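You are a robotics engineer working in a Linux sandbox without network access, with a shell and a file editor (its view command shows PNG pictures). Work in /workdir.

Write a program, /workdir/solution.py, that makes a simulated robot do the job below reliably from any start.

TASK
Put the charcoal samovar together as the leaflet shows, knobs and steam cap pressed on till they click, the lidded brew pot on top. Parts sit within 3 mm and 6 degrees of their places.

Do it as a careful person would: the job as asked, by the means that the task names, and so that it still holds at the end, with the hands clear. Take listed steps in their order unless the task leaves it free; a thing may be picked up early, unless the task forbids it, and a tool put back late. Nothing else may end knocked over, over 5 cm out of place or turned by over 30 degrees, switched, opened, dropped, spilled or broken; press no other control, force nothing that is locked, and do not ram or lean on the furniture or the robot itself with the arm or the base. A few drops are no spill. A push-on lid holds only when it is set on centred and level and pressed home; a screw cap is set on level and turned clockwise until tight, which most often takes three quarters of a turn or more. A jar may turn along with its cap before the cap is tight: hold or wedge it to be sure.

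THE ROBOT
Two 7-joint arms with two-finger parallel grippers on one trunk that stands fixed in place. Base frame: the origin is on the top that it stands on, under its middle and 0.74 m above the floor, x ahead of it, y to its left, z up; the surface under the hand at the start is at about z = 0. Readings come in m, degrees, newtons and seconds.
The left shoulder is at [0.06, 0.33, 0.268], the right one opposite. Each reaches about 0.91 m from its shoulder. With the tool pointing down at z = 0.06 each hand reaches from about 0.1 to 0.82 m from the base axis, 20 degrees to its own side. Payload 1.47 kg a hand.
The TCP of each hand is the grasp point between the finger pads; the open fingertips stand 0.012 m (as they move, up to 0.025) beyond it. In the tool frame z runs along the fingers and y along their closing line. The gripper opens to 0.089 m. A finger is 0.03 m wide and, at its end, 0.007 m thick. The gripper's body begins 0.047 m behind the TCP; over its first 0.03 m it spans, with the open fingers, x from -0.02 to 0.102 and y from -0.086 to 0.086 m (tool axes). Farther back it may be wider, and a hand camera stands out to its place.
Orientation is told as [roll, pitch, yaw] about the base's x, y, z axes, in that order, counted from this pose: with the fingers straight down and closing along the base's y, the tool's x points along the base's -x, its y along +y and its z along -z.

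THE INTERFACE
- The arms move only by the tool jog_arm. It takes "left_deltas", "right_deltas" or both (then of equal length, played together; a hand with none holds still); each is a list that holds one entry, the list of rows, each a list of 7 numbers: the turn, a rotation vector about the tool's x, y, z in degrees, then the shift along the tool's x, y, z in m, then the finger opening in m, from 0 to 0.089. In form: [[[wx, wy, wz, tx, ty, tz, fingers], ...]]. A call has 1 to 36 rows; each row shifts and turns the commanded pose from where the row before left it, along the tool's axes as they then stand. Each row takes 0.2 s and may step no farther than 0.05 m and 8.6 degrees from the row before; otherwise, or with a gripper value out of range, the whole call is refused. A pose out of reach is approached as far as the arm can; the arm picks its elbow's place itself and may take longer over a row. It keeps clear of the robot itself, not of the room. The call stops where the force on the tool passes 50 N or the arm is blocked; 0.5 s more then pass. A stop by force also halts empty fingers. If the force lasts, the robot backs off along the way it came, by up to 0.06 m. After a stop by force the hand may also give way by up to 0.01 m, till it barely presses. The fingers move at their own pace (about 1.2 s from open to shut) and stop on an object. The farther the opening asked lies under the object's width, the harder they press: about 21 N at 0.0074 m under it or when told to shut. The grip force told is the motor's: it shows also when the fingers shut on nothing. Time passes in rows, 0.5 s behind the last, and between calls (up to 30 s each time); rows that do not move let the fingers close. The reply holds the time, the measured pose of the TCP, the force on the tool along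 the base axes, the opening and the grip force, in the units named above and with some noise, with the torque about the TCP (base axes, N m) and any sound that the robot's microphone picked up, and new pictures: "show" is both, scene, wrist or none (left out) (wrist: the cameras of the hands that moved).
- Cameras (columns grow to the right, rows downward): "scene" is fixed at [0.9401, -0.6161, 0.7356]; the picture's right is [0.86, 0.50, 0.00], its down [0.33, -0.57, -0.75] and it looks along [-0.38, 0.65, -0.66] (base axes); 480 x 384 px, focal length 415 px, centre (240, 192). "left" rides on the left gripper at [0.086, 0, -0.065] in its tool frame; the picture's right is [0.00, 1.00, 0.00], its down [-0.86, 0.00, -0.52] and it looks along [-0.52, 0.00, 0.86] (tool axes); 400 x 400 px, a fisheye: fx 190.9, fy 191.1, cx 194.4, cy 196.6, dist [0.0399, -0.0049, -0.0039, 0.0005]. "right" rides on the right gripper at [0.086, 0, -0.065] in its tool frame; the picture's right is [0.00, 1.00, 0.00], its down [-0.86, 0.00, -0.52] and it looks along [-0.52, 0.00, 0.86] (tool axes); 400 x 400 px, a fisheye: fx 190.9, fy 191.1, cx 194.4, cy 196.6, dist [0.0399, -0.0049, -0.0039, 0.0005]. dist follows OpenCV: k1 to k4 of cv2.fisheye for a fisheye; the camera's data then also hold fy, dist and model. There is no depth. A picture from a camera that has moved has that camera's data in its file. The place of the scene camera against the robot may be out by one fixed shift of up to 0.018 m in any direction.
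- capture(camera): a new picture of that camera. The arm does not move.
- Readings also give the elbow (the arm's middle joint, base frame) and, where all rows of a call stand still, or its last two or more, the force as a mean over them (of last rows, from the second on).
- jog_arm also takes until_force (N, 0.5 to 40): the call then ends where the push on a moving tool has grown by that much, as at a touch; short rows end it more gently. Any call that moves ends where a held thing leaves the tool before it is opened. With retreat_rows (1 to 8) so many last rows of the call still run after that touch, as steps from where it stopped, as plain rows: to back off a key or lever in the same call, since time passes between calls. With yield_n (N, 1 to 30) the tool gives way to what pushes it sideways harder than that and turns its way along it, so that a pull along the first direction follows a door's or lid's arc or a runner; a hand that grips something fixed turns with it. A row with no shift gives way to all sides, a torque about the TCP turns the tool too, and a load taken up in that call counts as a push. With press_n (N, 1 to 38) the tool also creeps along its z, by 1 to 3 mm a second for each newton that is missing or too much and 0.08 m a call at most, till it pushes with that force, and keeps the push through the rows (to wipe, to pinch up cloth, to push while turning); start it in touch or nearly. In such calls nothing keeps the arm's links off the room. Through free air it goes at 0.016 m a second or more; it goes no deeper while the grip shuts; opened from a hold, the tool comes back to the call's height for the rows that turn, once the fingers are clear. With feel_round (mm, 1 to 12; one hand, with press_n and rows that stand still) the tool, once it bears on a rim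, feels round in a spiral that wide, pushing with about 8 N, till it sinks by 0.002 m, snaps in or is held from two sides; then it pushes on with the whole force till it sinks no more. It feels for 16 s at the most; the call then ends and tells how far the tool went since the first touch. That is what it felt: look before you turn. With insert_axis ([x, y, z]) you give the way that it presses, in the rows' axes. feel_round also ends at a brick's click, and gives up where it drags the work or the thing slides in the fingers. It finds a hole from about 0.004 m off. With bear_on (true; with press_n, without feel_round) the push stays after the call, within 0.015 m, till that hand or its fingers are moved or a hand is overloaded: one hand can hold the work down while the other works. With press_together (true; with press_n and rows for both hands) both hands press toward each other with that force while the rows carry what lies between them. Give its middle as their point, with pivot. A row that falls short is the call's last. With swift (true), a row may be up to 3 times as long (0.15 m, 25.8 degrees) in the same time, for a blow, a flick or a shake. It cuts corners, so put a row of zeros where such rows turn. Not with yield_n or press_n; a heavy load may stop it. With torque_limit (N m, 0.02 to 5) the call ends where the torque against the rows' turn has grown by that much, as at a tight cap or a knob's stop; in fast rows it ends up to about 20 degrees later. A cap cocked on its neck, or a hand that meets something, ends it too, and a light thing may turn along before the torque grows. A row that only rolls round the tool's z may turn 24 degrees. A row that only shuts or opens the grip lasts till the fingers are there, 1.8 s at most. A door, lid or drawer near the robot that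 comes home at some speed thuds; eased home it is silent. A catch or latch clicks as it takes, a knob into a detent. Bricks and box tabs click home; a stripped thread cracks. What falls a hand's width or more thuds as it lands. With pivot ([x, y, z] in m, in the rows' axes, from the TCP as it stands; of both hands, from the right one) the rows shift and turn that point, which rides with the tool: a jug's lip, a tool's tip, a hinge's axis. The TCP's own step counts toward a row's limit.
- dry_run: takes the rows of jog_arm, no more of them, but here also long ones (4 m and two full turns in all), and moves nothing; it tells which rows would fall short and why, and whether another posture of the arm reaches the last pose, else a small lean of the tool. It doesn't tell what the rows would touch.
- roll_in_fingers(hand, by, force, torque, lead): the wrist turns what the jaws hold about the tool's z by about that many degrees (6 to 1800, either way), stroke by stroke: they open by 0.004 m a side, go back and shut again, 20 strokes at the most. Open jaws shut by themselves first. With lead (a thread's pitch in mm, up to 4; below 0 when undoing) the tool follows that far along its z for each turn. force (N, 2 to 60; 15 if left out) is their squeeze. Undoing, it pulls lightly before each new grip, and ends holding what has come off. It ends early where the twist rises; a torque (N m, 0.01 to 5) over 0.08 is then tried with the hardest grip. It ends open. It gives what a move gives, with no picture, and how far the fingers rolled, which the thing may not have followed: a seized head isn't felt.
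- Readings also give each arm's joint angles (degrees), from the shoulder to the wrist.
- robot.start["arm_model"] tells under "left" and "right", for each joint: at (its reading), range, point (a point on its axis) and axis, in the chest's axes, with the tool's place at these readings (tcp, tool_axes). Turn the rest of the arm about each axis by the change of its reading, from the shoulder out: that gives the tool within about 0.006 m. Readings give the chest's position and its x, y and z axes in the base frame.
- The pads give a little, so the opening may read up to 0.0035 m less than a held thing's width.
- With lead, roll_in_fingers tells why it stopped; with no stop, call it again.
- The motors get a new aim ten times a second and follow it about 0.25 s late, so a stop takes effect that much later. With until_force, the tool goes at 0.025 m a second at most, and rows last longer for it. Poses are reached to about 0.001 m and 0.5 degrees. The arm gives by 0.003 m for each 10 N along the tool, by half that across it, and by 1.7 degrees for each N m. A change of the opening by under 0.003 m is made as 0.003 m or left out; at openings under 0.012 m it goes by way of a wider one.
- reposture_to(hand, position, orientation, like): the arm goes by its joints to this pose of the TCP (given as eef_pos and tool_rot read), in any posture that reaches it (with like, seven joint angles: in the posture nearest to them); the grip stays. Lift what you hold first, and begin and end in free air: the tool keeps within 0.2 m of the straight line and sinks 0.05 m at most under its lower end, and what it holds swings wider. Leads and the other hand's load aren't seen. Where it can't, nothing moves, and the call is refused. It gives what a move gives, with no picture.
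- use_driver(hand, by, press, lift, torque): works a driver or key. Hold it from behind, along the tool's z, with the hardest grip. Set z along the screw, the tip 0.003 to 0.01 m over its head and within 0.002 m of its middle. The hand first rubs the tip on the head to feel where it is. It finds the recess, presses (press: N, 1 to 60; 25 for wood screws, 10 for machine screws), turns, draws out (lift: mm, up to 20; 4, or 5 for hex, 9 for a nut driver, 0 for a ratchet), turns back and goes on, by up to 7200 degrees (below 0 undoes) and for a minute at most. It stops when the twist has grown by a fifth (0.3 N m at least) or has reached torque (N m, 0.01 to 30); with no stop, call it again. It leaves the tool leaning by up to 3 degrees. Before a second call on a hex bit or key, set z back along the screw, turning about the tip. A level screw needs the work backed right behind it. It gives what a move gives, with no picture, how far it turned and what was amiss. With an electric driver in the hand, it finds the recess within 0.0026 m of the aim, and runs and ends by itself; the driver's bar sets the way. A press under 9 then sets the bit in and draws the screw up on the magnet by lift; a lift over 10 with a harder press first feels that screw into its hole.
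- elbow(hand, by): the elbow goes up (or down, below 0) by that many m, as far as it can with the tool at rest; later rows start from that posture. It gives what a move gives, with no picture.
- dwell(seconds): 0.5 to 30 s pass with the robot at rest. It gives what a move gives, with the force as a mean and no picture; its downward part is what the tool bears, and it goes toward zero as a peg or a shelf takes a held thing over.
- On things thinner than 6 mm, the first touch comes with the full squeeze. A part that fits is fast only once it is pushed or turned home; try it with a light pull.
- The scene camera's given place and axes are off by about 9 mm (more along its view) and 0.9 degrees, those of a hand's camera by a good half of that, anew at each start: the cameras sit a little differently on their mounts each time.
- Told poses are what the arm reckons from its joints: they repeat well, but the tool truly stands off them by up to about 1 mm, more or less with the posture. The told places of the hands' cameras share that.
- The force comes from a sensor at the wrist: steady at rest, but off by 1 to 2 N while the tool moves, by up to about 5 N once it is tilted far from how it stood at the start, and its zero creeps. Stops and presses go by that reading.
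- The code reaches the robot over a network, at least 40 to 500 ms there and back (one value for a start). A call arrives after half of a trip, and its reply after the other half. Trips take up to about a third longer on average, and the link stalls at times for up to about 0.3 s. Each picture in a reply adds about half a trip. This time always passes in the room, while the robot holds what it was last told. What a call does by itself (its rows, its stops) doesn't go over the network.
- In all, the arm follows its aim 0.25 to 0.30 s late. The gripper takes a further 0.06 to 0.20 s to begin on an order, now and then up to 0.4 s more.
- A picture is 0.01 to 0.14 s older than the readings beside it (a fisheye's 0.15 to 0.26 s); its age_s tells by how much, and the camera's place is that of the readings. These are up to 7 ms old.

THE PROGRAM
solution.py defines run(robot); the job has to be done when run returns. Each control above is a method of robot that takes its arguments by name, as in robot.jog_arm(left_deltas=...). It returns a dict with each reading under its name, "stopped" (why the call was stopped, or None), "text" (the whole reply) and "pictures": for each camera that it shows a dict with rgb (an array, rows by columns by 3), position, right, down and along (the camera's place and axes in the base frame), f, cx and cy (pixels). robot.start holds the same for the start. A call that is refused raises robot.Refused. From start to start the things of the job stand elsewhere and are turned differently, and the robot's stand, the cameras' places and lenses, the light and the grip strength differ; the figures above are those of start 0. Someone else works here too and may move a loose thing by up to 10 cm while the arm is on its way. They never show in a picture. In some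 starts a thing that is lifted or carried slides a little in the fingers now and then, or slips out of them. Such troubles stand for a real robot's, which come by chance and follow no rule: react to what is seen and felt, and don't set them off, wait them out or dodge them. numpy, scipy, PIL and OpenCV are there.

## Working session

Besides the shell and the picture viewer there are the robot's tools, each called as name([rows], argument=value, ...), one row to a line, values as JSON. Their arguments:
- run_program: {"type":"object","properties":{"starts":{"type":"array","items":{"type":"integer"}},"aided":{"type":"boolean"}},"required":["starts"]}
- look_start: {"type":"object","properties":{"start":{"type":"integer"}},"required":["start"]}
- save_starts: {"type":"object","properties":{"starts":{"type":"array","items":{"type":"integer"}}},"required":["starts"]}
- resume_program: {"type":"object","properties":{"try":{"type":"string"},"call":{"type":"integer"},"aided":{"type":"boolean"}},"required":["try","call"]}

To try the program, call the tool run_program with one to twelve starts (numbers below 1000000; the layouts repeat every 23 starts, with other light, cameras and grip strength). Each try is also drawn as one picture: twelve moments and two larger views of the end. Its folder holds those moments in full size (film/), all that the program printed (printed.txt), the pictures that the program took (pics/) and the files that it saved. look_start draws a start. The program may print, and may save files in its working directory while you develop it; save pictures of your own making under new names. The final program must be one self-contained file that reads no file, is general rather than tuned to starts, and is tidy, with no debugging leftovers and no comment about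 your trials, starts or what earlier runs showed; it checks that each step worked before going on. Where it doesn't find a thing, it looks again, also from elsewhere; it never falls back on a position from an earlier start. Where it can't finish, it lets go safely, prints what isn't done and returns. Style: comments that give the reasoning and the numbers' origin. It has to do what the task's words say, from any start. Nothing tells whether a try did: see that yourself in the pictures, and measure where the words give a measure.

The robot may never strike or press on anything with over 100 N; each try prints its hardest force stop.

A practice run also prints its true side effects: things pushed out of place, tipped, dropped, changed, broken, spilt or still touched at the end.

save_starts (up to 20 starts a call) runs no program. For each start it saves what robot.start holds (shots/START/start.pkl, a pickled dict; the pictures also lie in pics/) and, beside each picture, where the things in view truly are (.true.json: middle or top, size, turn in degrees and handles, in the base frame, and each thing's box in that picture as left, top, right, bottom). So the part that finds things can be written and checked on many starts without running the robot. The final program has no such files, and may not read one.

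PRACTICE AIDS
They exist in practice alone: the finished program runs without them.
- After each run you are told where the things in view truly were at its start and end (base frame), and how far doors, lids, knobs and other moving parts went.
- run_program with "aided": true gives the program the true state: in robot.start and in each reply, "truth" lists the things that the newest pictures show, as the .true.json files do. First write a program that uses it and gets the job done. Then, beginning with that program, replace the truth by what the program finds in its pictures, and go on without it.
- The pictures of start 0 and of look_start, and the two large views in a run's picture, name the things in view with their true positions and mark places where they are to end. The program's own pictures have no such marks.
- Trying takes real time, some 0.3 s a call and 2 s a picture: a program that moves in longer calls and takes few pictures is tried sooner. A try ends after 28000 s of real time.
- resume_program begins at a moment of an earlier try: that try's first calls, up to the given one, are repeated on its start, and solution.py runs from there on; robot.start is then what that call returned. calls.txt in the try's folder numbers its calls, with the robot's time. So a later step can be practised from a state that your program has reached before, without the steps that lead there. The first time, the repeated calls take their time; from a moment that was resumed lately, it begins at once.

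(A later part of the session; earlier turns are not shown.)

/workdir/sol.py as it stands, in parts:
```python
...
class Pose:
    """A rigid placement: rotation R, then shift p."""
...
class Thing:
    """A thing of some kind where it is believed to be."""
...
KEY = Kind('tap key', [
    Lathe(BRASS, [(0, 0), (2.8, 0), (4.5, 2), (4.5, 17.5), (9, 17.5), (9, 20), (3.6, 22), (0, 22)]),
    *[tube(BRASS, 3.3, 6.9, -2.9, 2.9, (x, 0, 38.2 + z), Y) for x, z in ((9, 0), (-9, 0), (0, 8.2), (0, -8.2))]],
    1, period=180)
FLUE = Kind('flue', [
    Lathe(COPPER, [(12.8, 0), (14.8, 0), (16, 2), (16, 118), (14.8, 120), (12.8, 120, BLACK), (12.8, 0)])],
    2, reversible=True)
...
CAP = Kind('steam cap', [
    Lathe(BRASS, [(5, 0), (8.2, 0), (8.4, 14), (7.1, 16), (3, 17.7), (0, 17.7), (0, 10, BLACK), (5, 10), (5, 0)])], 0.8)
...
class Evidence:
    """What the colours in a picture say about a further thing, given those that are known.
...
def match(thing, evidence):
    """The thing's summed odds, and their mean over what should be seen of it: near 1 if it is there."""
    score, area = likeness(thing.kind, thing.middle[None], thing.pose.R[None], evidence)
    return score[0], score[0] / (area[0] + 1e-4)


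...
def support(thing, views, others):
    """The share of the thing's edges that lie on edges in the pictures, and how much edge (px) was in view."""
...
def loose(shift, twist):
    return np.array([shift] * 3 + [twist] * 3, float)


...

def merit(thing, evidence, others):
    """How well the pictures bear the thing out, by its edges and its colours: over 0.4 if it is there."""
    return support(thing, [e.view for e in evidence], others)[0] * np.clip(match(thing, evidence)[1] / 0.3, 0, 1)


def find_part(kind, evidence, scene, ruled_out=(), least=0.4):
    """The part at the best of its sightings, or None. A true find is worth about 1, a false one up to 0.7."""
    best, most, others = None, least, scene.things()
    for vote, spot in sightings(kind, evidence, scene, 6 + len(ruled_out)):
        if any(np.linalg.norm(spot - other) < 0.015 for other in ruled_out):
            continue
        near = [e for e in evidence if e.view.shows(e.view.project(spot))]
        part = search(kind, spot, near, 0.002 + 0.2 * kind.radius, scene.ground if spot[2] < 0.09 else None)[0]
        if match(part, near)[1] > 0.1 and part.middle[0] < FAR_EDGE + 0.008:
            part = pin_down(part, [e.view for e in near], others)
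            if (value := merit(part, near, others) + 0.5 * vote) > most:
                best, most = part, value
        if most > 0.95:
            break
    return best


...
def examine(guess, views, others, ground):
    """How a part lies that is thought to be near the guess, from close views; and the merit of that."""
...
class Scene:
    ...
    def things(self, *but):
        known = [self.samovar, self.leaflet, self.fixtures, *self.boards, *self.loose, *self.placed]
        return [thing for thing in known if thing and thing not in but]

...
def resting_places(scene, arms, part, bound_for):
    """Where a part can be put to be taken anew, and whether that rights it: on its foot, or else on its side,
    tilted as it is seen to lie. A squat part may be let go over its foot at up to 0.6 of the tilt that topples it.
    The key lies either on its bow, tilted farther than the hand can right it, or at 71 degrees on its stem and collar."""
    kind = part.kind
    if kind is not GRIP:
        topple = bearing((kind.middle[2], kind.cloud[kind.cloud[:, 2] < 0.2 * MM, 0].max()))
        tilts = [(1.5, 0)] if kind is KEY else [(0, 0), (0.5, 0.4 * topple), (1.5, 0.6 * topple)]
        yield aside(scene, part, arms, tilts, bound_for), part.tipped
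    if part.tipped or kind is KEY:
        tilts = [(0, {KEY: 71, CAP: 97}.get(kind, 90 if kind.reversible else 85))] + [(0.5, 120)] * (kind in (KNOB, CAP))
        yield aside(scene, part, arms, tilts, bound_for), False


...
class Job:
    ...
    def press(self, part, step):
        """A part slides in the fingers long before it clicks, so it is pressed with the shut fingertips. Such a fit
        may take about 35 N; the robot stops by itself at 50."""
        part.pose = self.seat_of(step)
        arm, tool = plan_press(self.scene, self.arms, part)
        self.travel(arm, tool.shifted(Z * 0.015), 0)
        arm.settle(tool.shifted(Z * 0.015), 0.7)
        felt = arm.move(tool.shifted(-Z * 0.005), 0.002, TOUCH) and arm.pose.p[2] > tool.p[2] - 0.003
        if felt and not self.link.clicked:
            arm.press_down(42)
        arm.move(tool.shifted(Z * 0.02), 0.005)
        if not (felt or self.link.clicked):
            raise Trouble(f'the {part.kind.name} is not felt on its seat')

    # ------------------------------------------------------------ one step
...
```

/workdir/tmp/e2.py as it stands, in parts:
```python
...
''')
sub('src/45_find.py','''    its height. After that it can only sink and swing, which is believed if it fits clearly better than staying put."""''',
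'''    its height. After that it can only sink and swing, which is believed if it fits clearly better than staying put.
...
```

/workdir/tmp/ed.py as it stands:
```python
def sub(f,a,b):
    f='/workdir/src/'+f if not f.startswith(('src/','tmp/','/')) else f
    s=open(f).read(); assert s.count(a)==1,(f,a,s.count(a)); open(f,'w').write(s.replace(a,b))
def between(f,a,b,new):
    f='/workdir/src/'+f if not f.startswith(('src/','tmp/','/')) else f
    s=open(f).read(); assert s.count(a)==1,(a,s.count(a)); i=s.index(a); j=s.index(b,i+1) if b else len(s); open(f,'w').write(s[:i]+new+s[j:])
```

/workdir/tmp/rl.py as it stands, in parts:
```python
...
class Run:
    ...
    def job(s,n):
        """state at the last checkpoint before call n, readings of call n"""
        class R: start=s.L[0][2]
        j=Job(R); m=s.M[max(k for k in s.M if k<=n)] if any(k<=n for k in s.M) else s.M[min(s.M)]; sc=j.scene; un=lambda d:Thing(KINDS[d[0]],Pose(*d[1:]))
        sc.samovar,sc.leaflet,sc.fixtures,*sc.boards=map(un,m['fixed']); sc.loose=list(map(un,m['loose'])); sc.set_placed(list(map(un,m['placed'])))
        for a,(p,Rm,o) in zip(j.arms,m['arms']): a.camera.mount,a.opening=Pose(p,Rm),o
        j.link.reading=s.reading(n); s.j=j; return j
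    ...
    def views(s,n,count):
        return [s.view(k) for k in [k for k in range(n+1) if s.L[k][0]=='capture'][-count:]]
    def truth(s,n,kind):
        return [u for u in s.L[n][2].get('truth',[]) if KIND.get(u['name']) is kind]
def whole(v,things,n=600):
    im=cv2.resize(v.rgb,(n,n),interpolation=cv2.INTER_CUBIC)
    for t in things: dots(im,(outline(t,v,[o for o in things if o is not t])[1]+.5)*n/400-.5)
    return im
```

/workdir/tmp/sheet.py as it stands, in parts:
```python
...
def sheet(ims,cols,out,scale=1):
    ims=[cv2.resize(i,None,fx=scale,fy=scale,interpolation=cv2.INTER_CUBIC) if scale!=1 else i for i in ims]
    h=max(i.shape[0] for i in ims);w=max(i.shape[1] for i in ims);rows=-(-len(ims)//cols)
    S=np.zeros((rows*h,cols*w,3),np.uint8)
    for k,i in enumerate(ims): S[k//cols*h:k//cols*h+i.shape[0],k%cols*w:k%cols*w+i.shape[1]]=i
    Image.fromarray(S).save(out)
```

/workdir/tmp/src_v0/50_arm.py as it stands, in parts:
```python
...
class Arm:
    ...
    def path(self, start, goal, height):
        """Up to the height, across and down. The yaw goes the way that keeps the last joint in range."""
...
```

```bash
cd /workdir && sleep 420; cat tmp/pt_a.txt tmp/pt_b.txt | cut -c1-420
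```

```text
0 OK [0.48 0.  ] grip:r3.2/10/10 grip:r3.8/30/30  key:r0.5/0/0 flue:r0.2/0/0  lid:l0.1/0/0  cap:r0.4/0/0 P10 knob:r0.2/0/0 P10 R>knob:r3.3/41/25/t15 knob:r0.2/0/0 P10 [13s] rown:l0.0/0/0  pot:l0.0/0/0  lid:l0.0/0/0
1 OK [ 0.6  -0.06] grip:r0.4/0/15 grip:r0.8/0/0  key:r0.5/0/0 R>flue:r1.8/40/50/t180 flue:r0.2/0/0  lid:l0.2/0/0  cap:r0.4/0/0 P10 knob:r0.3/0/0 P10 R>knob:r3.0/44/25/t15 knob:r0.1/0/0 P10 rown:l0.1/0/0  pot:l0.1/0/0  lid:l0.3/10/10
2 OK [0.58 0.03] grip:r1.3/0/15 grip:r2.2/10/10  key:l1.3/17/50 flue:r0.2/0/0  lid:l0.1/0/0  cap:r0.4/0/0 P10 knob:r0.1/0/0 P10 knob:r0.2/0/0 P10 rown:l0.1/23/0  pot:l0.0/0/0  lid:l0.8/15/20
3 OK [ 0.61 -0.05] grip:r0.7/0/15 grip:r2.8/10/10  key:r0.7/20/20 flue:r0.2/0/0  lid:r0.1/0/0 R> cap:r1.8/40/20/t120 R> cap:r4.7/48/24/t26  cap:r0.4/0/0 P10 [19s] knob:r0.1/0/0 P10 knob:r1.8/30/30 P10 rown:l0.1/0/0  pot:l0.1/10/10  lid:l0.3/10/10
4 OK [0.56 0.07] grip:r2.1/0/0 grip:r0.7/0/15  key:l0.5/0/0 flue:r0.2/0/0  lid:l0.2/0/0  cap:r0.4/0/0 P10 knob:r0.2/0/0 P10 knob:r0.2/0/0 P10 rown:l0.3/16/10  pot:l0.0/0/0  lid:l0.0/0/0
5 OK [0.57 0.09] grip:r0.8/10/10 R>grip:r1.9/0/0/t90E grip:r0.3/0/15  key:r0.5/0/0 flue:r0.4/0/0  lid:l0.1/0/0  cap:r0.8/10/10 P10 R>knob:l3.4/20/23/t120 R>knob:r5.1/43/25/t15 knob:r0.3/0/0 P10 [18s] knob:r0.2/0/0 P10 rown:l0.0/0/0  pot:l0.0/0/0  lid:l0.1/0/0
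6 OK [ 0.57 -0.03] R>grip:r1.6/0/0/t90 grip:r0.4/0/15 grip:r0.7/0/15  key:r0.6/10/10 flue:r0.2/0/0  lid:l0.1/0/0  cap:r0.4/0/0 P10 knob:r0.3/0/0 P10 knob:r0.9/10/10 P10 rown:l0.1/20/0  pot:l0.0/0/0  lid:l0.0/0/0
7 OK [ 0.53 -0.05] R>grip:r4.4/10/10/t90E grip:r0.4/0/15 grip:r3.5/0/0 R> key:r1.2/6/29/t71  key:r1.2/31/40 flue:r0.2/0/0  lid:l0.3/10/10  cap:r0.4/10/10 P10 knob:r0.2/0/0 P10 knob:r0.1/0/0 P10 rown:l0.1/0/0  pot:l0.0/0/0  lid:l0.0/0/0
8 OK [0.62 0.02] grip:r0.4/0/15 grip:r1.3/18/10  key:r0.6/0/0 flue:r0.3/0/0  lid:l0.1/13/0  cap:r0.8/10/10 P10 knob:r0.7/0/0 P10 knob:r0.4/10/10 P10 rown:l0.1/0/0  pot:l0.0/0/0  lid:l0.4/27/10
9 OK [ 0.61 -0.04] grip:r0.6/10/18 grip:r1.9/0/0  key:r0.5/0/0 flue:r0.2/0/0  lid:l0.2/10/10  cap:r0.6/0/0 P10 R>knob:r5.4/37/38/t22 knob:r0.2/0/0 P10 [13s] knob:r0.2/0/0 P10 rown:l0.1/0/0  pot:l0.1/0/0  lid:l0.3/10/10
10 OK [ 0.51 -0.08] grip:r0.9/0/15 grip:r0.5/0/15  key:r0.5/0/0 flue:r1.5/30/30  lid:l0.2/11/0  cap:r1.0/20/20 P10 knob:r0.1/0/0 P10 knob:r1.4/20/20 P10 rown:l0.1/19/0  pot:l0.0/0/0  lid:l0.0/0/0
11 OK [0.5  0.04] grip:r3.4/30/41 grip:l0.7/0/15  key:l0.5/0/0 flue:r0.2/0/0  lid:l0.1/0/0  cap:r0.4/0/0 P10 knob:l1.0/10/10 P10 knob:r0.7/0/0 P10 rown:l0.2/0/0  pot:l0.0/0/0  lid:l0.0/0/0
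12 OK [0.49 0.08] grip:l0.7/0/15 grip:r0.7/0/15  key:r2.0/40/40 flue:r0.2/0/0  lid:l0.2/0/0  cap:l0.4/0/0 P10 R>knob:r3.1/42/25/t15 knob:r0.2/0/0 P10 [15s] knob:r0.2/0/0 P10 rown:l0.4/6/20  pot:l0.0/0/0  lid:l0.0/0/0
13 OK [ 0.65 -0.02] R>grip:r7.6/10/10/t90E R>grip:l3.9/0/0/t90 grip:l3.4/40/40 grip:r0.7/0/15  key:r0.5/0/0 flue:r0.4/10/10  lid:l0.2/10/10  cap:r0.8/10/10 P10 knob:r0.4/10/10 P10 knob:r0.2/0/0 P10 rown:l0.5/12/20  pot:r0.1/0/0  lid:l0.3/10/10
14 OK [ 0.54 -0.02] grip:r0.6/10/18 grip:r0.7/0/15  key:r0.5/0/0 flue:r0.3/0/0  lid:l0.1/0/0  cap:r0.4/0/0 P10 knob:r0.1/0/0 P10 knob:r0.2/0/0 P10 rown:l0.0/0/0  pot:l0.0/0/0  lid:l0.7/28/10
15 OK [ 0.63 -0.01] grip:r2.3/10/10 grip:r4.4/10/10  key:r0.5/0/0 flue:r0.3/0/0  lid:r0.1/10/0  cap:r0.7/10/10 P10 knob:r0.4/10/10 P10 knob:r0.2/0/0 P10 rown:l0.5/2/20  pot:l0.0/0/0  lid:l0.3/19/10
16 OK [ 0.57 -0.08] grip:r0.7/0/15 grip:r0.6/0/15  key:r0.5/0/0 R>flue:r2.3/33/60/t0 flue:r0.2/0/0  lid:r0.1/0/0  cap:r0.4/10/10 P10 R>knob:r1.7/30/30/t120 R>knob:r6.1/44/18/t22 knob:r0.2/0/0 P10 [13s] R>knob:r1.8/23/45/t15 knob:r0.2/0/0 P10 rown:l0.0/0/0  pot:l0.0/0/0  lid:l0.3/10/10
17 OK [0.49 0.02] grip:r0.9/0/15 grip:r0.6/10/18  key:r0.5/0/0 R>flue:r2.4/33/60/t0 flue:r0.2/0/0  lid:l0.1/0/0  cap:l0.4/0/0 P10 knob:r0.1/0/0 P10 R>knob:r2.1/44/25/t15 knob:r0.2/0/0 P10 [13s] rown:l0.0/0/0  pot:l0.0/0/0  lid:l0.0/0/0
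18 OK [0.56 0.02] R>grip:r2.3/10/5/t90E grip:r0.4/0/15 grip:r0.7/0/15  key:r0.5/0/0 flue:r0.2/0/0  lid:l0.3/0/0  cap:r0.4/0/0 P10 knob:l0.1/0/0 P10 R>knob:r0.8/16/15/t85 R>knob:r1.8/45/25/t15 knob:r0.1/0/0 P10 [14s] rown:l0.2/0/0  pot:l0.0/0/0  lid:l0.0/0/0
19 OK [0.59 0.05] grip:r0.9/10/10 grip:r1.9/0/15  key:l0.5/0/0 R>flue:l1.2/38/40/t0 flue:r0.2/0/0  lid:l0.1/0/0  cap:l0.4/0/0 P10 R>knob:l3.9/32/29/t22 knob:l0.1/0/0 P10 [15s] knob:r0.1/0/0 P10 rown:l0.1/0/0  pot:l0.0/0/0  lid:l0.0/0/0
20 OK [ 0.55 -0.01] grip:r0.7/0/15 grip:r1.8/10/18  key:r0.5/0/0 flue:r0.2/0/0  lid:l0.1/12/0  cap:r0.4/0/0 P10 R>knob:r4.2/42/25/t15 knob:r0.2/0/0 P10 [14s] knob:r0.2/0/0 P10 rown:l0.1/0/0  pot:l0.0/0/0  lid:l0.0/0/0
21 OK [ 0.49 -0.06] grip:r1.3/10/18 grip:r1.9/0/0  key:r0.5/0/0 R>flue:r2.3/33/60/t180 flue:r0.2/0/0  lid:r0.1/0/0 R> cap:r0.3/6/7/t97 R> cap:r3.3/47/24/t26  cap:r0.4/0/0 P10 [19s] knob:r0.2/0/0 P10 knob:r0.1/0/0 P10 rown:l0.2/10/10  pot:l0.0/0/0  lid:l0.0/0/0
22 OK [ 0.47 -0.05] grip:r2.0/0/15 grip:r0.4/0/15  key:r0.5/0/0 flue:r0.2/0/0  lid:l0.1/11/0  cap:r0.5/10/10 P10 knob:r0.2/0/0 P10 knob:r0.1/0/0 P10 rown:l0.1/0/0  pot:l0.0/0/0  lid:l0.0/0/0
```

```bash
cd /workdir && cat src/40_sight.py; grep -n -E "examine flue|examine ring|SOUGHT|DROPPED" runs/026_start78/printed.txt | head -40
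```

```text
# ---------------------------------------------------------------- pictures

# Where things may lie: the part of the table top between the robot's feet and the far edge, x and y in m.
FAR_EDGE = 0.73
FIELD = np.array([(0.25, -0.58), (FAR_EDGE + 0.05, 0.52)])

# Colour clusters, measured on sample pictures under many lights. A colour is log R, log R/G and log G/B, less the
# same for the table's wood in that picture, which takes out the exposure and the colour cast.
# Each row: material, share, mean, and the lower triangle of the Cholesky factor of the scatter.
CLUSTERS = [
    (WOOD, 0.89, (0.03, -0.01, -0.01), (0.103, -0.025, 0.029, -0.010, 0.041, 0.041)),
    (WOOD, 0.11, (-0.34, 0.05, 0.03), (0.173, -0.014, 0.038, -0.019, 0.042, 0.043)),
    (FLOOR, 1.00, (-0.10, 0.17, 0.25), (0.099, -0.026, 0.030, -0.021, 0.028, 0.043)),
    (BRASS, 0.37, (-0.03, 0.06, 0.34), (0.220, -0.099, 0.057, -0.132, 0.146, 0.156)),
    (BRASS, 0.35, (-0.35, 0.26, 0.78), (0.136, -0.024, 0.092, -0.076, 0.174, 0.157)),
    (BRASS, 0.18, (-0.54, 0.29, 0.78), (0.199, -0.031, 0.098, -0.030, 0.190, 0.207)),
    (BRASS, 0.09, (-0.87, 0.50, 1.03), (0.251, -0.065, 0.104, 0.281, -0.071, 0.184)),
    (BLACK, 0.49, (-1.11, -0.10, -0.20), (0.600, -0.032, 0.047, -0.046, 0.021, 0.053)),
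    (BLACK, 0.33, (-1.19, 0.09, 0.03), (0.637, -0.047, 0.082, 0.006, 0.139, 0.113)),
    (BLACK, 0.18, (-2.02, 0.48, 0.03), (0.498, 0.125, 0.245, 0.327, -0.185, 0.122)),
    (BROWN, 0.73, (-0.56, 0.30, 0.17), (0.248, -0.108, 0.085, -0.116, 0.076, 0.103)),
    (BROWN, 0.27, (-1.00, 0.42, 0.40), (0.241, -0.078, 0.107, -0.015, 0.125, 0.194)),
    (COPPER, 0.32, (-0.23, 0.36, 0.29), (0.217, -0.175, 0.138, -0.198, 0.144, 0.075)),
    (COPPER, 0.68, (-0.27, 0.67, 0.73), (0.108, -0.019, 0.051, -0.027, 0.083, 0.075)),
    (WHITE, 0.78, (0.16, -0.16, -0.29), (0.116, -0.021, 0.032, -0.023, 0.031, 0.033)),
    (WHITE, 0.22, (-0.29, -0.04, -0.15), (0.260, -0.035, 0.062, -0.041, 0.089, 0.051)),
    (BLUE, 1.00, (-0.78, -0.13, -0.45), (0.482, 0.031, 0.137, 0.150, 0.155, 0.077)),
    (TIN, 1.00, (-1.53, -0.08, -0.11), (0.491, -0.018, 0.069, -0.019, 0.059, 0.087))]


def tones(rgb):
    """The 8 keeps the grain of dark pixels from swamping their colour."""
    red, green, blue = np.moveaxis(np.log(rgb + np.float32(8)), -1, 0)
    return np.stack([red, red - green, green - blue], -1)


def likelihoods(colours):
    """The density of each colour under each material; the small constant stands for glints and reflections."""
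    density = np.full((FLOOR + 1, len(colours)), 0.003, np.float32)
    for material, share, mean, (a, b, c, d, e, f) in CLUSTERS:
        z = (colours - np.float32(mean)) @ np.linalg.inv([(a, 0, 0), (b, c, 0), (d, e, f)]).T.astype(np.float32)
        density[material] += share / (15.7 * a * c * f) * np.exp(-0.5 * np.minimum((z * z).sum(1), 60))
    return density


def sample(image, pixels):
    """Bilinear values of an image at pixel positions of any array shape."""
    flat = pixels.reshape(-1, 2).astype(np.float32)
    grid = np.resize(flat, (len(flat) // 1024 + 1, 1024, 2)) if len(flat) else np.zeros((1, 1, 2), np.float32)
    values = cv2.remap(image, grid, None, cv2.INTER_LINEAR, borderMode=cv2.BORDER_REPLICATE)
    return values.reshape(-1, *image.shape[2:])[:len(flat)].reshape(pixels.shape[:-1] + image.shape[2:])


def lattice(low, high, step):
    """The points of a plane grid, as an array of rows by columns by (first, second coordinate)."""
    return np.stack(np.meshgrid(*(np.arange(a, b, step) for a, b in zip(low, high))), -1)


def at_height(points, z):
    return np.concatenate([points[..., :2], np.full((*points.shape[:-1], 1), z)], -1)


class Camera:
    """How a hand camera truly sits, against where it is told to be."""

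    def __init__(self):
        self.mount = Pose()


class View:
    """One picture of a hand camera, with the pose and the opening of that hand."""

    def __init__(self, picture, camera, tool, width):
        self.camera, self.tool, self.hand = camera, tool, hand_at(round(width, 4))
        u, _, vt = np.linalg.svd(np.column_stack([picture[k] for k in ('right', 'down', 'along')]))
        self.told = Pose(picture['position'], u @ vt)
        self.rgb = picture['rgb']
        self.image = self.rgb.astype(np.float32)
        self.size = np.array(self.rgb.shape[1::-1])
        self.focal = np.array([picture['f'], picture['fy']], np.float32)
        self.centre = np.array([picture['cx'], picture['cy']], np.float32)
        self.dist = [float(k) for k in picture['dist']]

    @property
    def pose(self):
        return self.told @ self.camera.mount

    def stretch(self, theta):
        k, t = self.dist, theta * theta
        return 1 + t * (k[0] + t * (k[1] + t * (k[2] + t * k[3])))

    def pixels_of(self, local):
        """Where points given in the camera's own axes appear."""
        r = np.sqrt(local[..., 0] ** 2 + local[..., 1] ** 2) + 1e-9
        theta = np.minimum(np.arctan2(r, local[..., 2]), 1.6)
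        return local[..., :2] * (theta * self.stretch(theta) / r)[..., None] * self.focal + self.centre

    def project(self, points):
        return self.pixels_of(self.pose.inv(points))

    def rays(self, pixels):
        m = (pixels - self.centre) / self.focal
        theta = r = np.maximum(np.linalg.norm(m, axis=-1, keepdims=True), 1e-12)
        for _ in range(4):
            theta = r / self.stretch(theta)
        return np.concatenate([m * np.sin(theta) / r, np.cos(theta)], -1) @ self.pose.R.T

    def shows(self, pixels):
        """The lens lights a circle of some 210 px; its rim is dim and smeared."""
        inside = (pixels > 3).all(-1) & (pixels < self.size - 4).all(-1)
        return inside & (np.linalg.norm(pixels - self.centre, axis=-1) < 200)

    def hand_depth(self, rays):
        return self.hand.cast(self.tool.inv(self.pose.p), rays @ self.tool.R)

    def depth(self, rays, things):
        """How far each ray goes before the hand or one of the things stops it."""
        return np.min([self.hand_depth(rays)] + [thing.cast(self.pose.p, rays)[0] for thing in things], 0)

    @cached_property
    def wood(self):
        """The colour of the table: the median over the pixels that look at it, of those that could be wood."""
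        pixels = lattice((0, 0), self.size, 5).reshape(-1, 2)
        rays = self.rays(pixels)
        spots = self.pose.p[:2] + rays[:, :2] * self.pose.p[2] / np.maximum(-rays[:, 2:], 0.01)
        colours = tones(sample(self.image, pixels))
        # Under any light the wood has log G/B between 0.2 and 0.5; brass lies above, white and black below.
        good = self.shows(pixels) & (abs(colours[:, 2] - 0.36) < 0.24) & (colours[:, 0] > 4)
        table = good & (spots > (0.1, -0.6)).all(1) & (spots < (FAR_EDGE, 0.5)).all(1)
        return np.median(colours[table if table.sum() > 50 else good if good.any() else slice(None)], 0)


# ---------------------------------------------------------------- finding things by their colours

class Evidence:
    """What the colours in a picture say about a further thing, given those that are known.
    With a centre and a radius, only the part of the picture round that ball is used."""

    def __init__(self, view, things, centre=None, radius=None):
        self.view, self.pose = view, view.pose
        low, high = np.zeros(2), view.size
        if centre is not None:
            outline = view.project(centre + radius * SIGHTS)
            low, high = np.clip(outline.min(0), 0, high - 2), np.clip(outline.max(0), 2, high)
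        self.step = 1 if np.prod(high - low) < 150 ** 2 else 1.6
        self.corner = np.floor(low).astype(np.float32)
        pixels = lattice(self.corner, np.maximum(high, self.corner + 2), self.step)
        self.rows, self.columns = pixels.shape[:2]
        pixels = pixels.reshape(-1, 2)
        self.rays = view.rays(pixels)
        self.density = likelihoods(tones(sample(view.image, pixels)) - view.wood)
        # Where nothing is known, it is mostly wood, beyond the table the floor, and now and then anything else.
        spots = self.pose.p[0] + self.rays[:, 0] * self.pose.p[2] / np.maximum(-self.rays[:, 2], 0.01)
        self.rival = (0.6 * self.density[WOOD] + np.where(spots > FAR_EDGE - 0.01, 0.4, 0.01) * self.density[FLOOR]
                      + 0.01 * self.density.sum(0) + 0.004)
        self.depth = np.where(view.shows(pixels), view.hand_depth(self.rays), 0)
        self.depth[np.isfinite(self.depth)] = 0
        for thing in things:
            self.explain(thing)

    def explain(self, thing):
        """From now on the thing hides what is behind it, and its own colour is no news in front of it."""
        distance, material = thing.cast(self.pose.p, self.rays)
        hit = np.flatnonzero(distance < self.depth)
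        self.depth[hit] = distance[hit] + 0.002
        if thing.kind is LEAFLET:  # printed in all colours
            self.rival[hit] = self.density[:, hit].max(0)
        else:
            self.rival[hit] = np.maximum(self.density[material[hit], hit], 0.3 * self.rival[hit])
        self.__dict__.pop('odds', None)

    @cached_property
    def odds(self):
        """From -1, surely not that material, to 1."""
        return (self.density - self.rival) / (self.density + self.rival)

    def read(self, local, materials):
        """The odds at points given in the camera's axes, 0 where they can't be seen, and whether they can."""
        column, row = np.moveaxis((self.view.pixels_of(local) - self.corner) / self.step + 0.5, -1, 0)
        inside = (column >= 0) & (column < self.columns) & (row >= 0) & (row < self.rows)
        index = (row.astype(int) * self.columns + column.astype(int)) * inside
        seen = inside & (np.einsum('...i,...i', local, local) < self.depth[index] ** 2)
        return self.odds[materials, index] * seen, seen


def likeness(kind, middles, turns, evidence):
    """For each guess of where the thing's middle is and how it is turned: the odds summed over the area that it
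    would cover in the pictures, and that area. Both are solid angles."""
    points, materials, shown = kind.dots
    points = (points - kind.middle).astype(np.float32)
    score, area = np.zeros((2, len(middles)))
    for e in evidence:
        sight = np.einsum('nij,ni->nj', turns, e.pose.p - middles)
        weight = shown[(sight @ SIGHTS.T).argmax(1)]
        local = points @ (turns.transpose(0, 2, 1) @ e.pose.R).astype(np.float32)
        odds, seen = e.read(local + e.pose.inv(middles).astype(np.float32)[:, None], materials)
        near = 1 / (sight * sight).sum(1)
        score += (weight * odds).sum(1) * near
        area += (weight * seen).sum(1) * near
    return score, area


def climb(kind, middles, turns, evidence, leeway, ground=None, rounds=9, keep=4):
    """Improve all guesses side by side by a pattern search whose steps shrink from the leeway, dropping the worst
    as it goes. With a ground, each guess is let down onto it. Gives things, the best first."""

    def moved(steps):
        n, tries = steps.shape[:2]
        R = Rotation.from_rotvec(steps[..., 3:].reshape(-1, 3), degrees=True).as_matrix() @ np.repeat(turns, tries, 0)
        p = (middles[:, None] + steps[..., :3]).reshape(-1, 3)
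        if ground:
            points = (kind.dots[0] - kind.middle) @ R.transpose(0, 2, 1) + p[:, None]
            p[:, 2] += (ground(points) - points[..., 2]).max(1)
        return p.reshape(n, tries, 3), R.reshape(n, tries, 3, 3), likeness(kind, p, R, evidence)[0].reshape(n, tries)

    middles, turns, scores = (a[:, 0] for a in moved(np.zeros((len(middles), 1, 6))))
    axes = np.diag(leeway)[(leeway > 0) & ((np.arange(6) != 2) | (ground is None))]
    for k in range(rounds):
        order = np.argsort(-scores)[:max(keep, int(20 * 0.65 ** k))]
        middles, turns, scores = middles[order], turns[order], scores[order]
        steps = axes * 0.78 ** k
        probes = moved(np.tile(np.vstack([steps, -steps]), (len(order), 1, 1)))
        ahead, behind = np.split(probes[2], 2, 1)
        bend = np.maximum(2 * scores[:, None] - ahead - behind, 0.5 * abs(ahead - behind) + 1e-12)
        leap = moved(((0.5 * (ahead - behind) / bend) @ steps)[:, None] * np.array([0.5, 1])[:, None])
        options = [np.concatenate([a[:, None], b, c], 1) for a, b, c in zip((middles, turns, scores), probes, leap)]
        middles, turns, scores = (a[np.arange(len(order)), options[2].argmax(1)] for a in options)
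    return [Thing(kind, Pose(middles[i] - turns[i] @ kind.middle, turns[i])) for i in np.argsort(-scores)]


def match(thing, evidence):
    """The thing's summed odds, and their mean over what should be seen of it: near 1 if it is there."""
    score, area = likeness(thing.kind, thing.middle[None], thing.pose.R[None], evidence)
    return score[0], score[0] / (area[0] + 1e-4)


# ---------------------------------------------------------------- fitting things by their edges

def outline(thing, view, others):
    """The thing's edges that show in the view: points, pixels, directions along and across, and weights."""
    shape, pose, eye = thing.kind.shape, thing.pose, view.pose.p
    points, tangents, valid = shape.edges(pose.inv(eye))
    points, tangents = pose(points[valid]), tangents[valid] @ pose.R.T
    pixels = view.project(points)
    run = (view.project(points + 0.1 * shape.spacing * tangents) - pixels) * 10
    length, distance = np.linalg.norm(run, axis=1), np.linalg.norm(points - eye, axis=1)
    keep = view.shows(pixels) & (length > 0.2)
    keep[keep] = thing.cast(eye, unit(points[keep] - eye))[0] > distance[keep] - 0.0003
    points, pixels, along, length, distance = points[keep], pixels[keep], unit(run[keep]), length[keep], distance[keep]
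    across = along[:, ::-1] * (1, -1)
    sides = [view.rays(pixels + s * across) for s in (-1.5, 1.5)]
    keep = np.minimum(*(view.depth(rays, others) for rays in sides)) > distance - 0.001
    # An edge between two materials is sure to show; one within a material only by the shading.
    border = np.not_equal(*(thing.cast(eye, rays)[1] for rays in sides))
    weights = np.minimum(length, 1.5) / 1.5 * np.where(border, 1, 0.25)
    return points[keep], pixels[keep], along[keep], across[keep], weights[keep]


def find_edges(view, pixels, along, across, reach):
    """The offset (px) of the nearby colour step across each model edge, and how clear it is, from 0 to 1."""
    offsets = np.arange(-reach - 1.25, reach + 1.3, 0.5)
    line = pixels[:, None] + offsets[:, None] * across[:, None]
    profile = sum(sample(view.image, line + k * along[:, None]) for k in (-1, 0, 1)) / 3
    step = np.linalg.norm(profile[:, 3:] - profile[:, :-3], axis=2)
    offsets = offsets[2:-3] + 0.25
    before, here, after = step[:, :-2], step[:, 1:-1], step[:, 2:]
    peaks = here * (here >= before) * (here > after)
    best = np.arange(len(step)), (peaks * np.exp(-0.85 * (offsets / reach) ** 2)).argmax(1)
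    fine = 0.25 * (before - after)[best] / np.minimum((before - 2 * here + after)[best], -1e-6)
    # Grain gives steps of up to some 10 grey levels; 35 is a plain edge.
    return offsets[best[1]] + np.clip(fine, -0.25, 0.25), np.minimum(peaks[best] / 35, 1) * (peaks[best] > 10)


def support(thing, views, others):
    """The share of the thing's edges that lie on edges in the pictures, and how much edge (px) was in view."""
    found = total = 0.0
    for view in views:
        _, pixels, along, across, weights = outline(thing, view, others)
        offsets, clarity = find_edges(view, pixels, along, across, 2)
        found += (weights * clarity * np.exp(-0.5 * (offsets / 0.7) ** 2)).sum()
        total += weights.sum()
    return found / (total + 1), 1.5 * total


def fit(thing, views, others, leeway, reaches=(4, 3, 2, 1.5), axes=np.eye(3), pivot=None, calibrate=False):
    """The thing moved so that its edges lie on those in the pictures. leeway tells how far it may well be off,
    along (m) and about (degrees) the axes, which run through its middle or a pivot in its own frame.
    With calibrate, the mounts of the cameras are corrected as well."""
    thing, pivot = Thing(thing.kind, thing.pose), thing.kind.middle if pivot is None else pivot
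    cameras = list(dict.fromkeys(view.camera for view in views)) if calibrate else []
    # The mounts are said to be off by about 5 mm and half a degree.
    prior = np.maximum(np.concatenate([leeway] + [[0.006] * 3 + [0.8] * 3] * len(cameras)), 1e-7)
    gone = np.zeros(len(prior))
    for reach in reaches:
        slopes, errors, weights = [], [], []
        for view in views:
            points, pixels, along, across, weight = outline(thing, view, others)
            offsets, clarity = find_edges(view, pixels, along, across, reach)
            pull = np.column_stack([((view.project(points + 1e-5 * d) - pixels) * across).sum(1) for d in np.eye(3)]) * 1e5
            slope = [pull @ axes, np.radians(np.cross(points - thing.pose(pivot), pull)) @ axes]
            for camera in cameras:
                own = -view.told.R * (camera is view.camera)
                slope += [pull @ own, np.radians(np.cross(points - view.pose.p, pull)) @ own]
            slopes.append(np.hstack(slope) * prior)
            errors.append(offsets)
            weights.append(weight * clarity ** 2)
        slope, error, weight = np.vstack(slopes), np.concatenate(errors), np.concatenate(weights)
        scale, step = max(0.5, reach / 3), np.zeros(len(prior))
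        for _ in range(6):
            # Geman-McClure weights drop the wrong edges; neighbours err together, so four count as one.
            w = weight / (1 + ((error - slope @ step) / scale) ** 2) ** 2 / (4 * scale ** 2)
            step = np.linalg.solve((slope.T * w) @ slope + np.eye(len(prior)), (slope.T * w) @ error - gone)
        gone += step
        step = (step * prior).reshape(-1, 6)
        thing.pose = thing.pose.nudged((step[0].reshape(2, 3) @ axes.T).ravel(), pivot)
        for camera, change in zip(cameras, step[1:]):
            camera.mount = camera.mount.nudged(change)
    return thing
25:[  74   157s] DROPPED wooden grip from [118.1   0.3 178.7] to [(array([ 58.3, -39.1,   9. ]), 9), (array([389.8,  59.8,  19. ]), 9)]
29:[  86   183s] SOUGHT wooden grip [565.5 -88.4   8.2]
117:[ 318   735s] DROPPED wooden grip from [-88.   -0.3 178.6] to [(array([ 58.3, -39. ,   9. ]), 9), (array([-87.7,  -1. , 126. ]), 9)]
131:[ 362   824s] DROPPED tap key from [ 19.1 -92.4 197. ] to [(array([ 124.6, -165. ,    8. ]), 100)]
135:[ 387   869s] SOUGHT tap key [ 430.3 -133.3    7.7]
193:[ 595  1360s] examine flue [ 606.7 -362.4   70. ] merit 0.70 d[-0.3  0.6 -0. ]
197:[ 611  1385s] DROPPED flue from [ 26.1   3.6 230.5] to [(array([ 31.5,   3.6, 147. ]), 10)]
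200:[ 618  1396s] examine flue [612.  -68.4 146.6] merit 0.30 d[-1.   0.6 -0.4] tilt 9.6/10
201:[ 630  1415s] SOUGHT flue [612.  -68.7 147.4]
202:[ 636  1428s] examine flue [612.6 -68.4 146.1] merit 0.28 d[-0.4  0.6 -0.9] tilt 9.8/10
203:[ 648  1445s] SOUGHT flue [612.6 -68.4 146.2]
204:[ 654  1460s] examine flue [612.7 -68.1 146.8] merit 0.31 d[-0.3  0.9 -0.2] tilt 10.0/10
205:[ 666  1478s] SOUGHT flue [612.6 -68.1 146.8]
206:[ 672  1495s] examine flue [612.5 -68.5 146.7] merit 0.49 d[-0.5  0.5 -0.3] tilt 9.7/10
219:[ 707  1562s] examine ring lid [387.4 226.6  26. ] merit 0.70 d[ 0.4 -1.4  0. ] yaw-0.3
231:[ 747  1649s] DROPPED ring lid from [-13.1 -15.5 222.2] to [(array([-163. , -145.7,   26. ]), 180)]
234:[ 754  1660s] examine ring lid [605.9 -27.7 200.1] merit 0.00 d[ 109.9 -172.7  174.1] tilt 0.0/180 yaw70.4
235:[ 754  1660s] SOUGHT ring lid [495.8 143.2  41. ]
236:[ 765  1701s] examine ring lid [495.6 144.2  26. ] merit 0.45 d[-0.4 -0.8  0. ] tilt 180.0/180 yaw26.7
247:[ 809  1814s] examine ring lid [526.6 163.6  26.4] merit 0.44 d[ 0.6 -0.4  0.4] tilt 179.1/180 yaw-7.3
251:[ 832  1884s] examine ring lid [488.3 185.1  26. ] merit 0.42 d[ 0.3 -0.9  0. ] tilt 180.0/180 yaw-8.4
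255:[ 850  1944s] examine ring lid [455.6 216.5  26. ] merit 0.44 d[-0.4 -0.5  0. ] tilt 180.0/180 yaw72.2
259:[ 870  1998s] examine ring lid [469. 173.  26.] merit 0.45 d[ 0. -1.  0.] tilt 180.0/180 yaw69.0
263:[ 890  2058s] examine ring lid [513.6 171.9  26. ] merit 0.42 d[-0.4 -1.1  0. ] tilt 180.0/180 yaw-153.1
```

```bash
cd /workdir && cat > tmp/h3.py <<'E'
from rl import *
r=Run('026_start78'); j=r.job(618); sc=j.scene; ims=[]
for n in (618,636,654,672):
    V=r.views(n,3); u=r.truth(n,FLUE)[0]; print(u['centre'])
    sc.loose=[p for p in sc.loose if p.kind is not FLUE]
    g=Thing(FLUE,Pose(np.array(u['centre'])-FLUE.middle)); f,m=examine(g,V,sc.things(),sc.ground)
    ev=[Evidence(v,sc.things(),f.middle,.11) for v in V]
    print(n,m,support(f,V,sc.things()),match(f,ev),[np.round(support(f,[v],sc.things()),2) for v in V],[np.round(match(f,[e])[1],2) for e in ev])
    if n in(618,672): ims+=[whole(v,[f],400) for v in V]
sheet(ims,3,'tmp/a.png')
E
./py tmp/h3.py
```

```text
[0.613, -0.069, 0.147]
618 0.3660078815531001 (np.float64(0.6259541999337345), np.float64(705.3495401923509)) (np.float64(0.01573103097764865), np.float64(0.12470500751346003)) [array([  0.69, 194.97]), array([  0.65, 253.2 ]), array([  0.55, 257.19])] [np.float64(0.23), np.float64(0.08), np.float64(0.1)]
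[0.613, -0.069, 0.147]
636 0.29912270802755453 (np.float64(0.5462021784432826), np.float64(800.7637626990164)) (np.float64(0.037648581938590955), np.float64(0.16861094835918897)) [array([  0.39, 210.38]), array([  0.56, 293.91]), array([  0.64, 296.47])] [np.float64(0.27), np.float64(0.15), np.float64(0.13)]
[0.613, -0.069, 0.147]
654 0.4202756198955589 (np.float64(0.6127515286042698), np.float64(802.9615781176649)) (np.float64(0.045824336158451495), np.float64(0.2009743207911663)) [array([  0.72, 210.16]), array([  0.54, 295.58]), array([  0.61, 297.22])] [np.float64(0.55), np.float64(0.11), np.float64(0.1)]
[0.613, -0.069, 0.147]
672 0.46594901913423026 (np.float64(0.63706572110298), np.float64(803.5496831955735)) (np.float64(0.054069079089442154), np.float64(0.23972686858845732)) [array([  0.72, 211.95]), array([  0.59, 294.74]), array([  0.62, 296.86])] [np.float64(0.52), np.float64(0.19), np.float64(0.13)]
```

View /workdir/tmp/a.png

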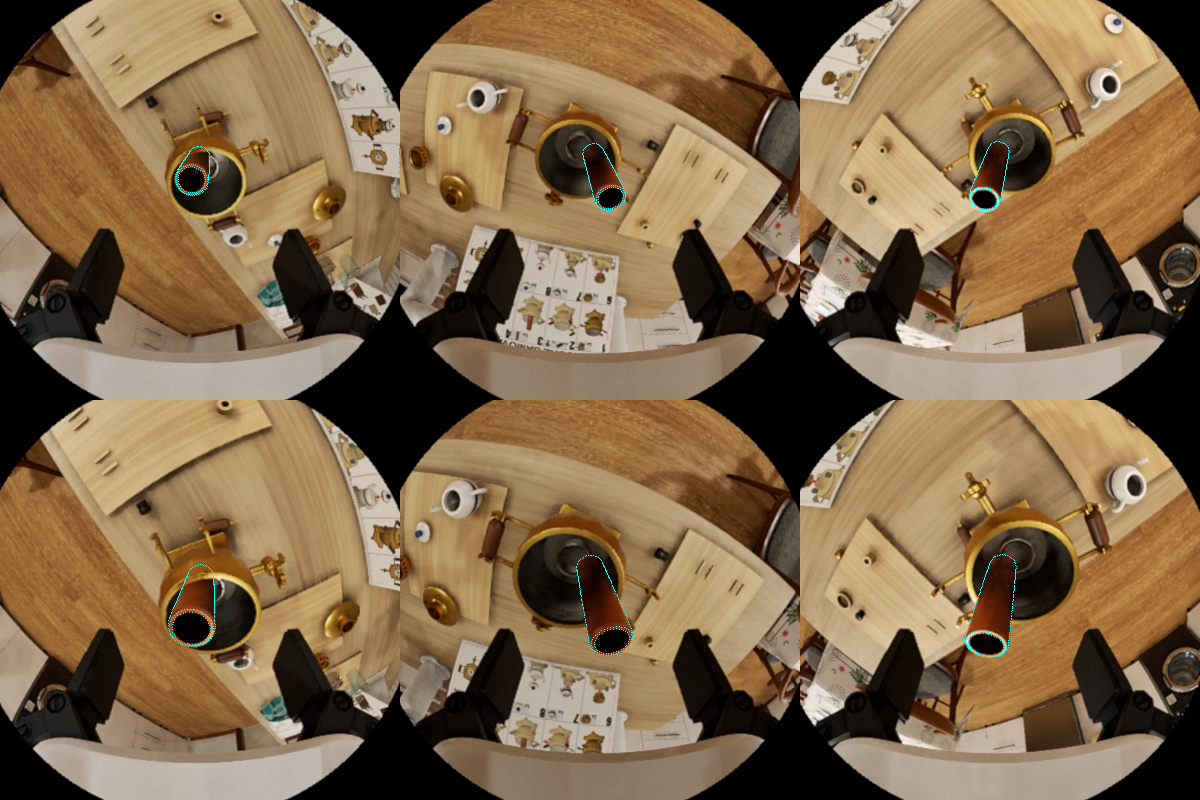

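```bash
cd /workdir && cat > tmp/e1.py <<'E'
import sys; sys.path.insert(0,'tmp')
from ed import *
between('src/45_find.py','def merit(','def find_part(','''def merit(thing, evidence, others):
    """How well the pictures bear the thing out, by its edges and its colours: over 0.4 if it is there.
    In the dark body, or brass on brass, it is enough that the colours do not speak against it."""
    colours = match(thing, evidence)[1] / 0.3 + 0.7 * thing.aloft
    return support(thing, [e.view for e in evidence], others)[0] * np.clip(colours, 0, 1)


''')
sub('src/60_plan.py','''tilted as it is seen to lie. A squat part may be let go over its foot at up to 0.6 of the tilt that topples it.
    The key lies either on its bow, tilted farther than the hand can right it, or at 71 degrees on its stem and collar."""''','''tilted as it is seen to lie. A squat part may be let go over its foot at up to 0.6 of the tilt that topples it."""''')
sub('src/60_plan.py','{KEY: 71, CAP: 97}','{KEY: 100, CAP: 97}')
sub('src/70_job.py','''        if not (felt or self.link.clicked):
            raise''','''        if not (felt or self.link.clicked):
            self.scene.loose.remove(part)
            raise''')
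E
python3 tmp/e1.py; ./build.sh
cp sol.py solution.py; (timeout 570 ./py tmp/st.py 2 0 14 > tmp/st_a.txt 2>&1 &); timeout 570 ./py tmp/st.py 2 14 28 > tmp/st_b.txt 2>&1; cat tmp/st_a.txt tmp/st_b.txt
```

```text
OK   2 0 L2 tap key at [ 589. -136.   18.] sam 169 tilt 100 R>l3.9/w18/10/10/t100 R>r8.7/w32/40/60/t0 l0.5/w32/0/0/t0 8s
OK   2 1 L9 tap key at [ 401. -120.    8.] sam 229 tilt 100 R>r1.4/w32/3/0/t100 R>r2.1/w32/0/0/t100 r3.8/w32/40/60/t0 10s
FAIL 2 2 L16 tap key at [ 583. -157.    8.] sam 78 tilt 100 STUCK 8s
FAIL 2 3 L0 tap key at [453. -55.   8.] sam 64 tilt 100 STUCK 11s
OK   2 4 L7 tap key at [ 603. -133.    8.] sam 112 tilt 100 R>r1.3/w32/3/0/t100 r3.2/w32/40/60/t0 4s
FAIL 2 5 L14 tap key at [626. -97.   8.] sam 110 tilt 100 STUCK 6s
OK   2 6 L21 tap key at [ 527. -253.   18.] sam 200 tilt 100 R>r1.2/w32/3/0/t100 R>r5.7/w32/40/60/t0 r0.5/w32/0/0/t0 7s
OK   2 7 L5 tap key at [ 649. -222.   18.] sam 320 tilt 100 R>r1.6/w18/3/0/t100 R>r5.3/w32/40/60/t0 r0.5/w32/0/0/t0 7s
OK   2 8 L12 tap key at [519. -33.   8.] sam 120 tilt 100 S>r52/30[2s] R>r2.1/w18/12/0/t100 R>r8.0/w18/40/60/t0 r0.5/w32/0/0/t0 17s
OK   2 9 L19 tap key at [ 520. -266.   18.] sam 319 tilt 100 R>r3.5/w32/3/0/t100 R>r11.0/w32/40/60/t0 l0.6/w32/10/10/t0 11s
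FAIL 2 10 L3 tap key at [ 672. -107.    8.] sam 82 tilt 100 STUCK 4s
OK   2 11 L10 tap key at [ 564. -173.    8.] sam 113 tilt 100 R>r2.7/w18/16/10/t100 R>r8.7/w18/40/60/t0 r0.5/w32/0/0/t0 14s
OK   2 14 L8 tap key at [457.  -3.   8.] sam 161 tilt 100 R>r8.2/w18/40/60/t0 r0.5/w32/0/0/t0 5s
OK   2 15 L15 tap key at [ 569. -133.    8.] sam 138 tilt 100 S>r82/15[1s] R>r1.0/w32/3/0/t100 r3.2/w32/40/60/t0 8s
OK   2 16 L22 tap key at [ 651. -161.    8.] sam 212 tilt 100 R>r1.3/w32/3/0/t100 R>r6.5/w32/40/60/t0 r1.4/w32/30/30/t0 11s
OK   2 17 L6 tap key at [ 593. -157.    8.] sam 131 tilt 100 R>r1.4/w32/3/0/t100 r3.8/w32/40/60/t0 4s
OK   2 18 L13 tap key at [ 638. -145.    8.] sam 124 tilt 100 S>r112/30[1s] R>r1.3/w32/3/0/t100 r3.2/w32/40/60/t0 15s
OK   2 19 L20 tap key at [622. -58.   8.] sam 87 tilt 100 R>r6.0/w18/60/61/t100 r4.4/w32/50/50/t0 5s
OK   2 20 L4 tap key at [477.   0.   8.] sam 106 tilt 100 R>l7.1/w18/40/60/t0 l0.5/w32/0/0/t0 4s
OK   2 21 L11 tap key at [ 473. -148.   18.] sam 188 tilt 100 R>r8.7/w18/40/60/t0 r0.5/w32/0/0/t0 5s
OK   2 22 L18 tap key at [ 495. -222.   18.] sam 254 tilt 100 R>r6.4/w18/40/40/t100 R>r7.9/w32/40/60/t0 r0.6/w32/10/10/t0 8s
FAIL 2 23 L2 tap key at [640.  -2.   8.] sam 67 tilt 100 STUCK 5s
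FAIL 2 24 L9 tap key at [545. -57.   8.] sam 72 tilt 100 STUCK 9s
OK   2 25 L16 tap key at [ 568. -370.   18.] sam 291 tilt 100 R>r1.0/w32/3/0/t100 R>r5.2/w32/50/50/t0 r0.5/w32/0/0/t0 11s
OK   2 26 L0 tap key at [ 536. -386.   18.] sam 395 tilt 100 R>r1.2/w32/3/0/t100 R>r5.8/w32/40/60/t0 r0.7/w32/10/10/t0 8s
OK   2 27 L7 tap key at [ 647. -167.    8.] sam 167 tilt 100 R>r1.4/w18/3/0/t100 r3.2/w32/40/60/t0 6s
```

run_program(starts=[80,81])

```text
start 80: the program ran to its end; ended at 1391 s after 687 calls; force stops 0; side effects: none; picture: runs/027_start80/film.png
truly, at the start (base frame, m): charcoal samovar middle [0.525, 0.039, 0.075], turned 90.0 degrees; copper flue middle [0.511, -0.339, 0.07], turned 36.0 degrees; ring lid middle [0.448, 0.221, 0.026], turned -171.0 degrees; tap key middle [0.44, -0.193, 0.037], turned -9.0 degrees; wooden grip middle [0.388, -0.113, 0.019], turned 36.0 degrees; wooden grip middle [0.504, -0.11, 0.019], turned 76.0 degrees; samovar crown middle [0.404, 0.342, 0.027], turned 1.0 degrees; little brew pot middle [0.601, 0.279, 0.036], turned -15.0 degrees; brew pot lid middle [0.581, 0.422, 0.023], turned 129.0 degrees; black lid knob middle [0.682, -0.205, 0.011], turned 169.0 degrees; black lid knob middle [0.62, -0.09, 0.011], turned -157.0 degrees; steam cap middle [0.605, -0.311, 0.019], turned 127.0 degrees; samovar leaflet middle [0.213, -0.051, 0.133], turned 98.0 degrees; polishing board middle [0.527, -0.222, 0.015], turned 92.0 degrees; drying board middle [0.542, 0.316, 0.005], turned 88.0 degrees
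truly, at the end (base frame, m): charcoal samovar middle [0.524, 0.039, 0.075], turned 91.0 degrees; ring lid middle [0.497, 0.039, 0.159], turned 91.0 degrees; tap key middle [0.584, 0.04, 0.099], turned -89.0 degrees; wooden grip middle [0.497, -0.05, 0.126], turned 91.0 degrees; wooden grip middle [0.493, 0.126, 0.126], turned -89.0 degrees; samovar crown middle [0.497, 0.039, 0.192], turned -134.0 degrees; little brew pot middle [0.498, 0.038, 0.225], turned 93.0 degrees; brew pot lid middle [0.499, 0.039, 0.257], turned 22.0 degrees; black lid knob middle [0.497, -0.001, 0.167], turned 63.0 degrees; black lid knob middle [0.496, 0.079, 0.167], turned -137.0 degrees; steam cap middle [0.457, 0.038, 0.165], turned 65.0 degrees; gilt-rimmed glass middle [0.338, 0.635, 0.051], turned 90.0 degrees; glass holder middle [0.422, 0.608, 0.038], turned 90.0 degrees; glass board middle [0.38, 0.67, 0.005], turned 90.0 degrees; gilt-rimmed glass middle [0.338, 0.755, 0.051], turned 90.0 degrees; glass holder middle [0.422, 0.728, 0.038], turned 90.0 degrees
Trying again: the steam cap does not go in.

start 81: the program ran to its end; ended at 1781 s after 767 calls; force stops 0; side effects: none; picture: runs/027_start81/film.png
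truly, at the start (base frame, m): charcoal samovar middle [0.509, 0.059, 0.075], turned 30.0 degrees; copper flue middle [0.621, -0.214, 0.07], turned -13.0 degrees; ring lid middle [0.446, 0.291, 0.026], turned -154.0 degrees; tap key middle [0.668, -0.263, 0.037], turned -53.0 degrees; wooden grip middle [0.411, -0.199, 0.019], turned -3.0 degrees; wooden grip middle [0.526, -0.333, 0.019], turned 105.0 degrees; samovar crown middle [0.696, 0.429, 0.024], turned -98.0 degrees; little brew pot middle [0.481, 0.419, 0.036], turned -5.0 degrees; brew pot lid middle [0.563, 0.348, 0.023], turned 163.0 degrees; black lid knob middle [0.484, -0.186, 0.021], turned -168.0 degrees; black lid knob middle [0.617, -0.086, 0.009], turned 170.0 degrees; steam cap middle [0.514, -0.124, 0.019], turned -15.0 degrees; samovar leaflet middle [0.186, -0.004, 0.133], turned 88.0 degrees; polishing board middle [0.54, -0.22, 0.015], turned 85.0 degrees; drying board middle [0.547, 0.363, 0.005], turned 95.0 degrees
truly, at the end (base frame, m): charcoal samovar middle [0.509, 0.059, 0.075], turned 30.0 degrees; ring lid middle [0.495, 0.085, 0.159], turned 31.0 degrees; tap key middle [0.539, 0.007, 0.099], turned 30.0 degrees; wooden grip middle [0.572, 0.127, 0.126], turned 30.0 degrees; wooden grip middle [0.419, 0.04, 0.126], turned -151.0 degrees; samovar crown middle [0.495, 0.085, 0.192], turned -29.0 degrees; little brew pot middle [0.495, 0.084, 0.225], turned 31.0 degrees; brew pot lid middle [0.496, 0.085, 0.257], turned -54.0 degrees; black lid knob middle [0.461, 0.064, 0.167], turned 75.0 degrees; black lid knob middle [0.53, 0.105, 0.167], turned -163.0 degrees; steam cap middle [0.475, 0.119, 0.165], turned -145.0 degrees; gilt-rimmed glass middle [0.338, 0.635, 0.051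], turned 90.0 degrees; glass holder middle [0.422, 0.608, 0.038], turned 90.0 degrees; glass board middle [0.38, 0.67, 0.005], turned 90.0 degrees; gilt-rimmed glass middle [0.338, 0.755, 0.051], turned 90.0 degrees; glass holder middle [0.422, 0.728, 0.038], turned 90.0 degrees
Trying again: the steam cap does not go in.
Trying again: the ring lid does not sit right.
```

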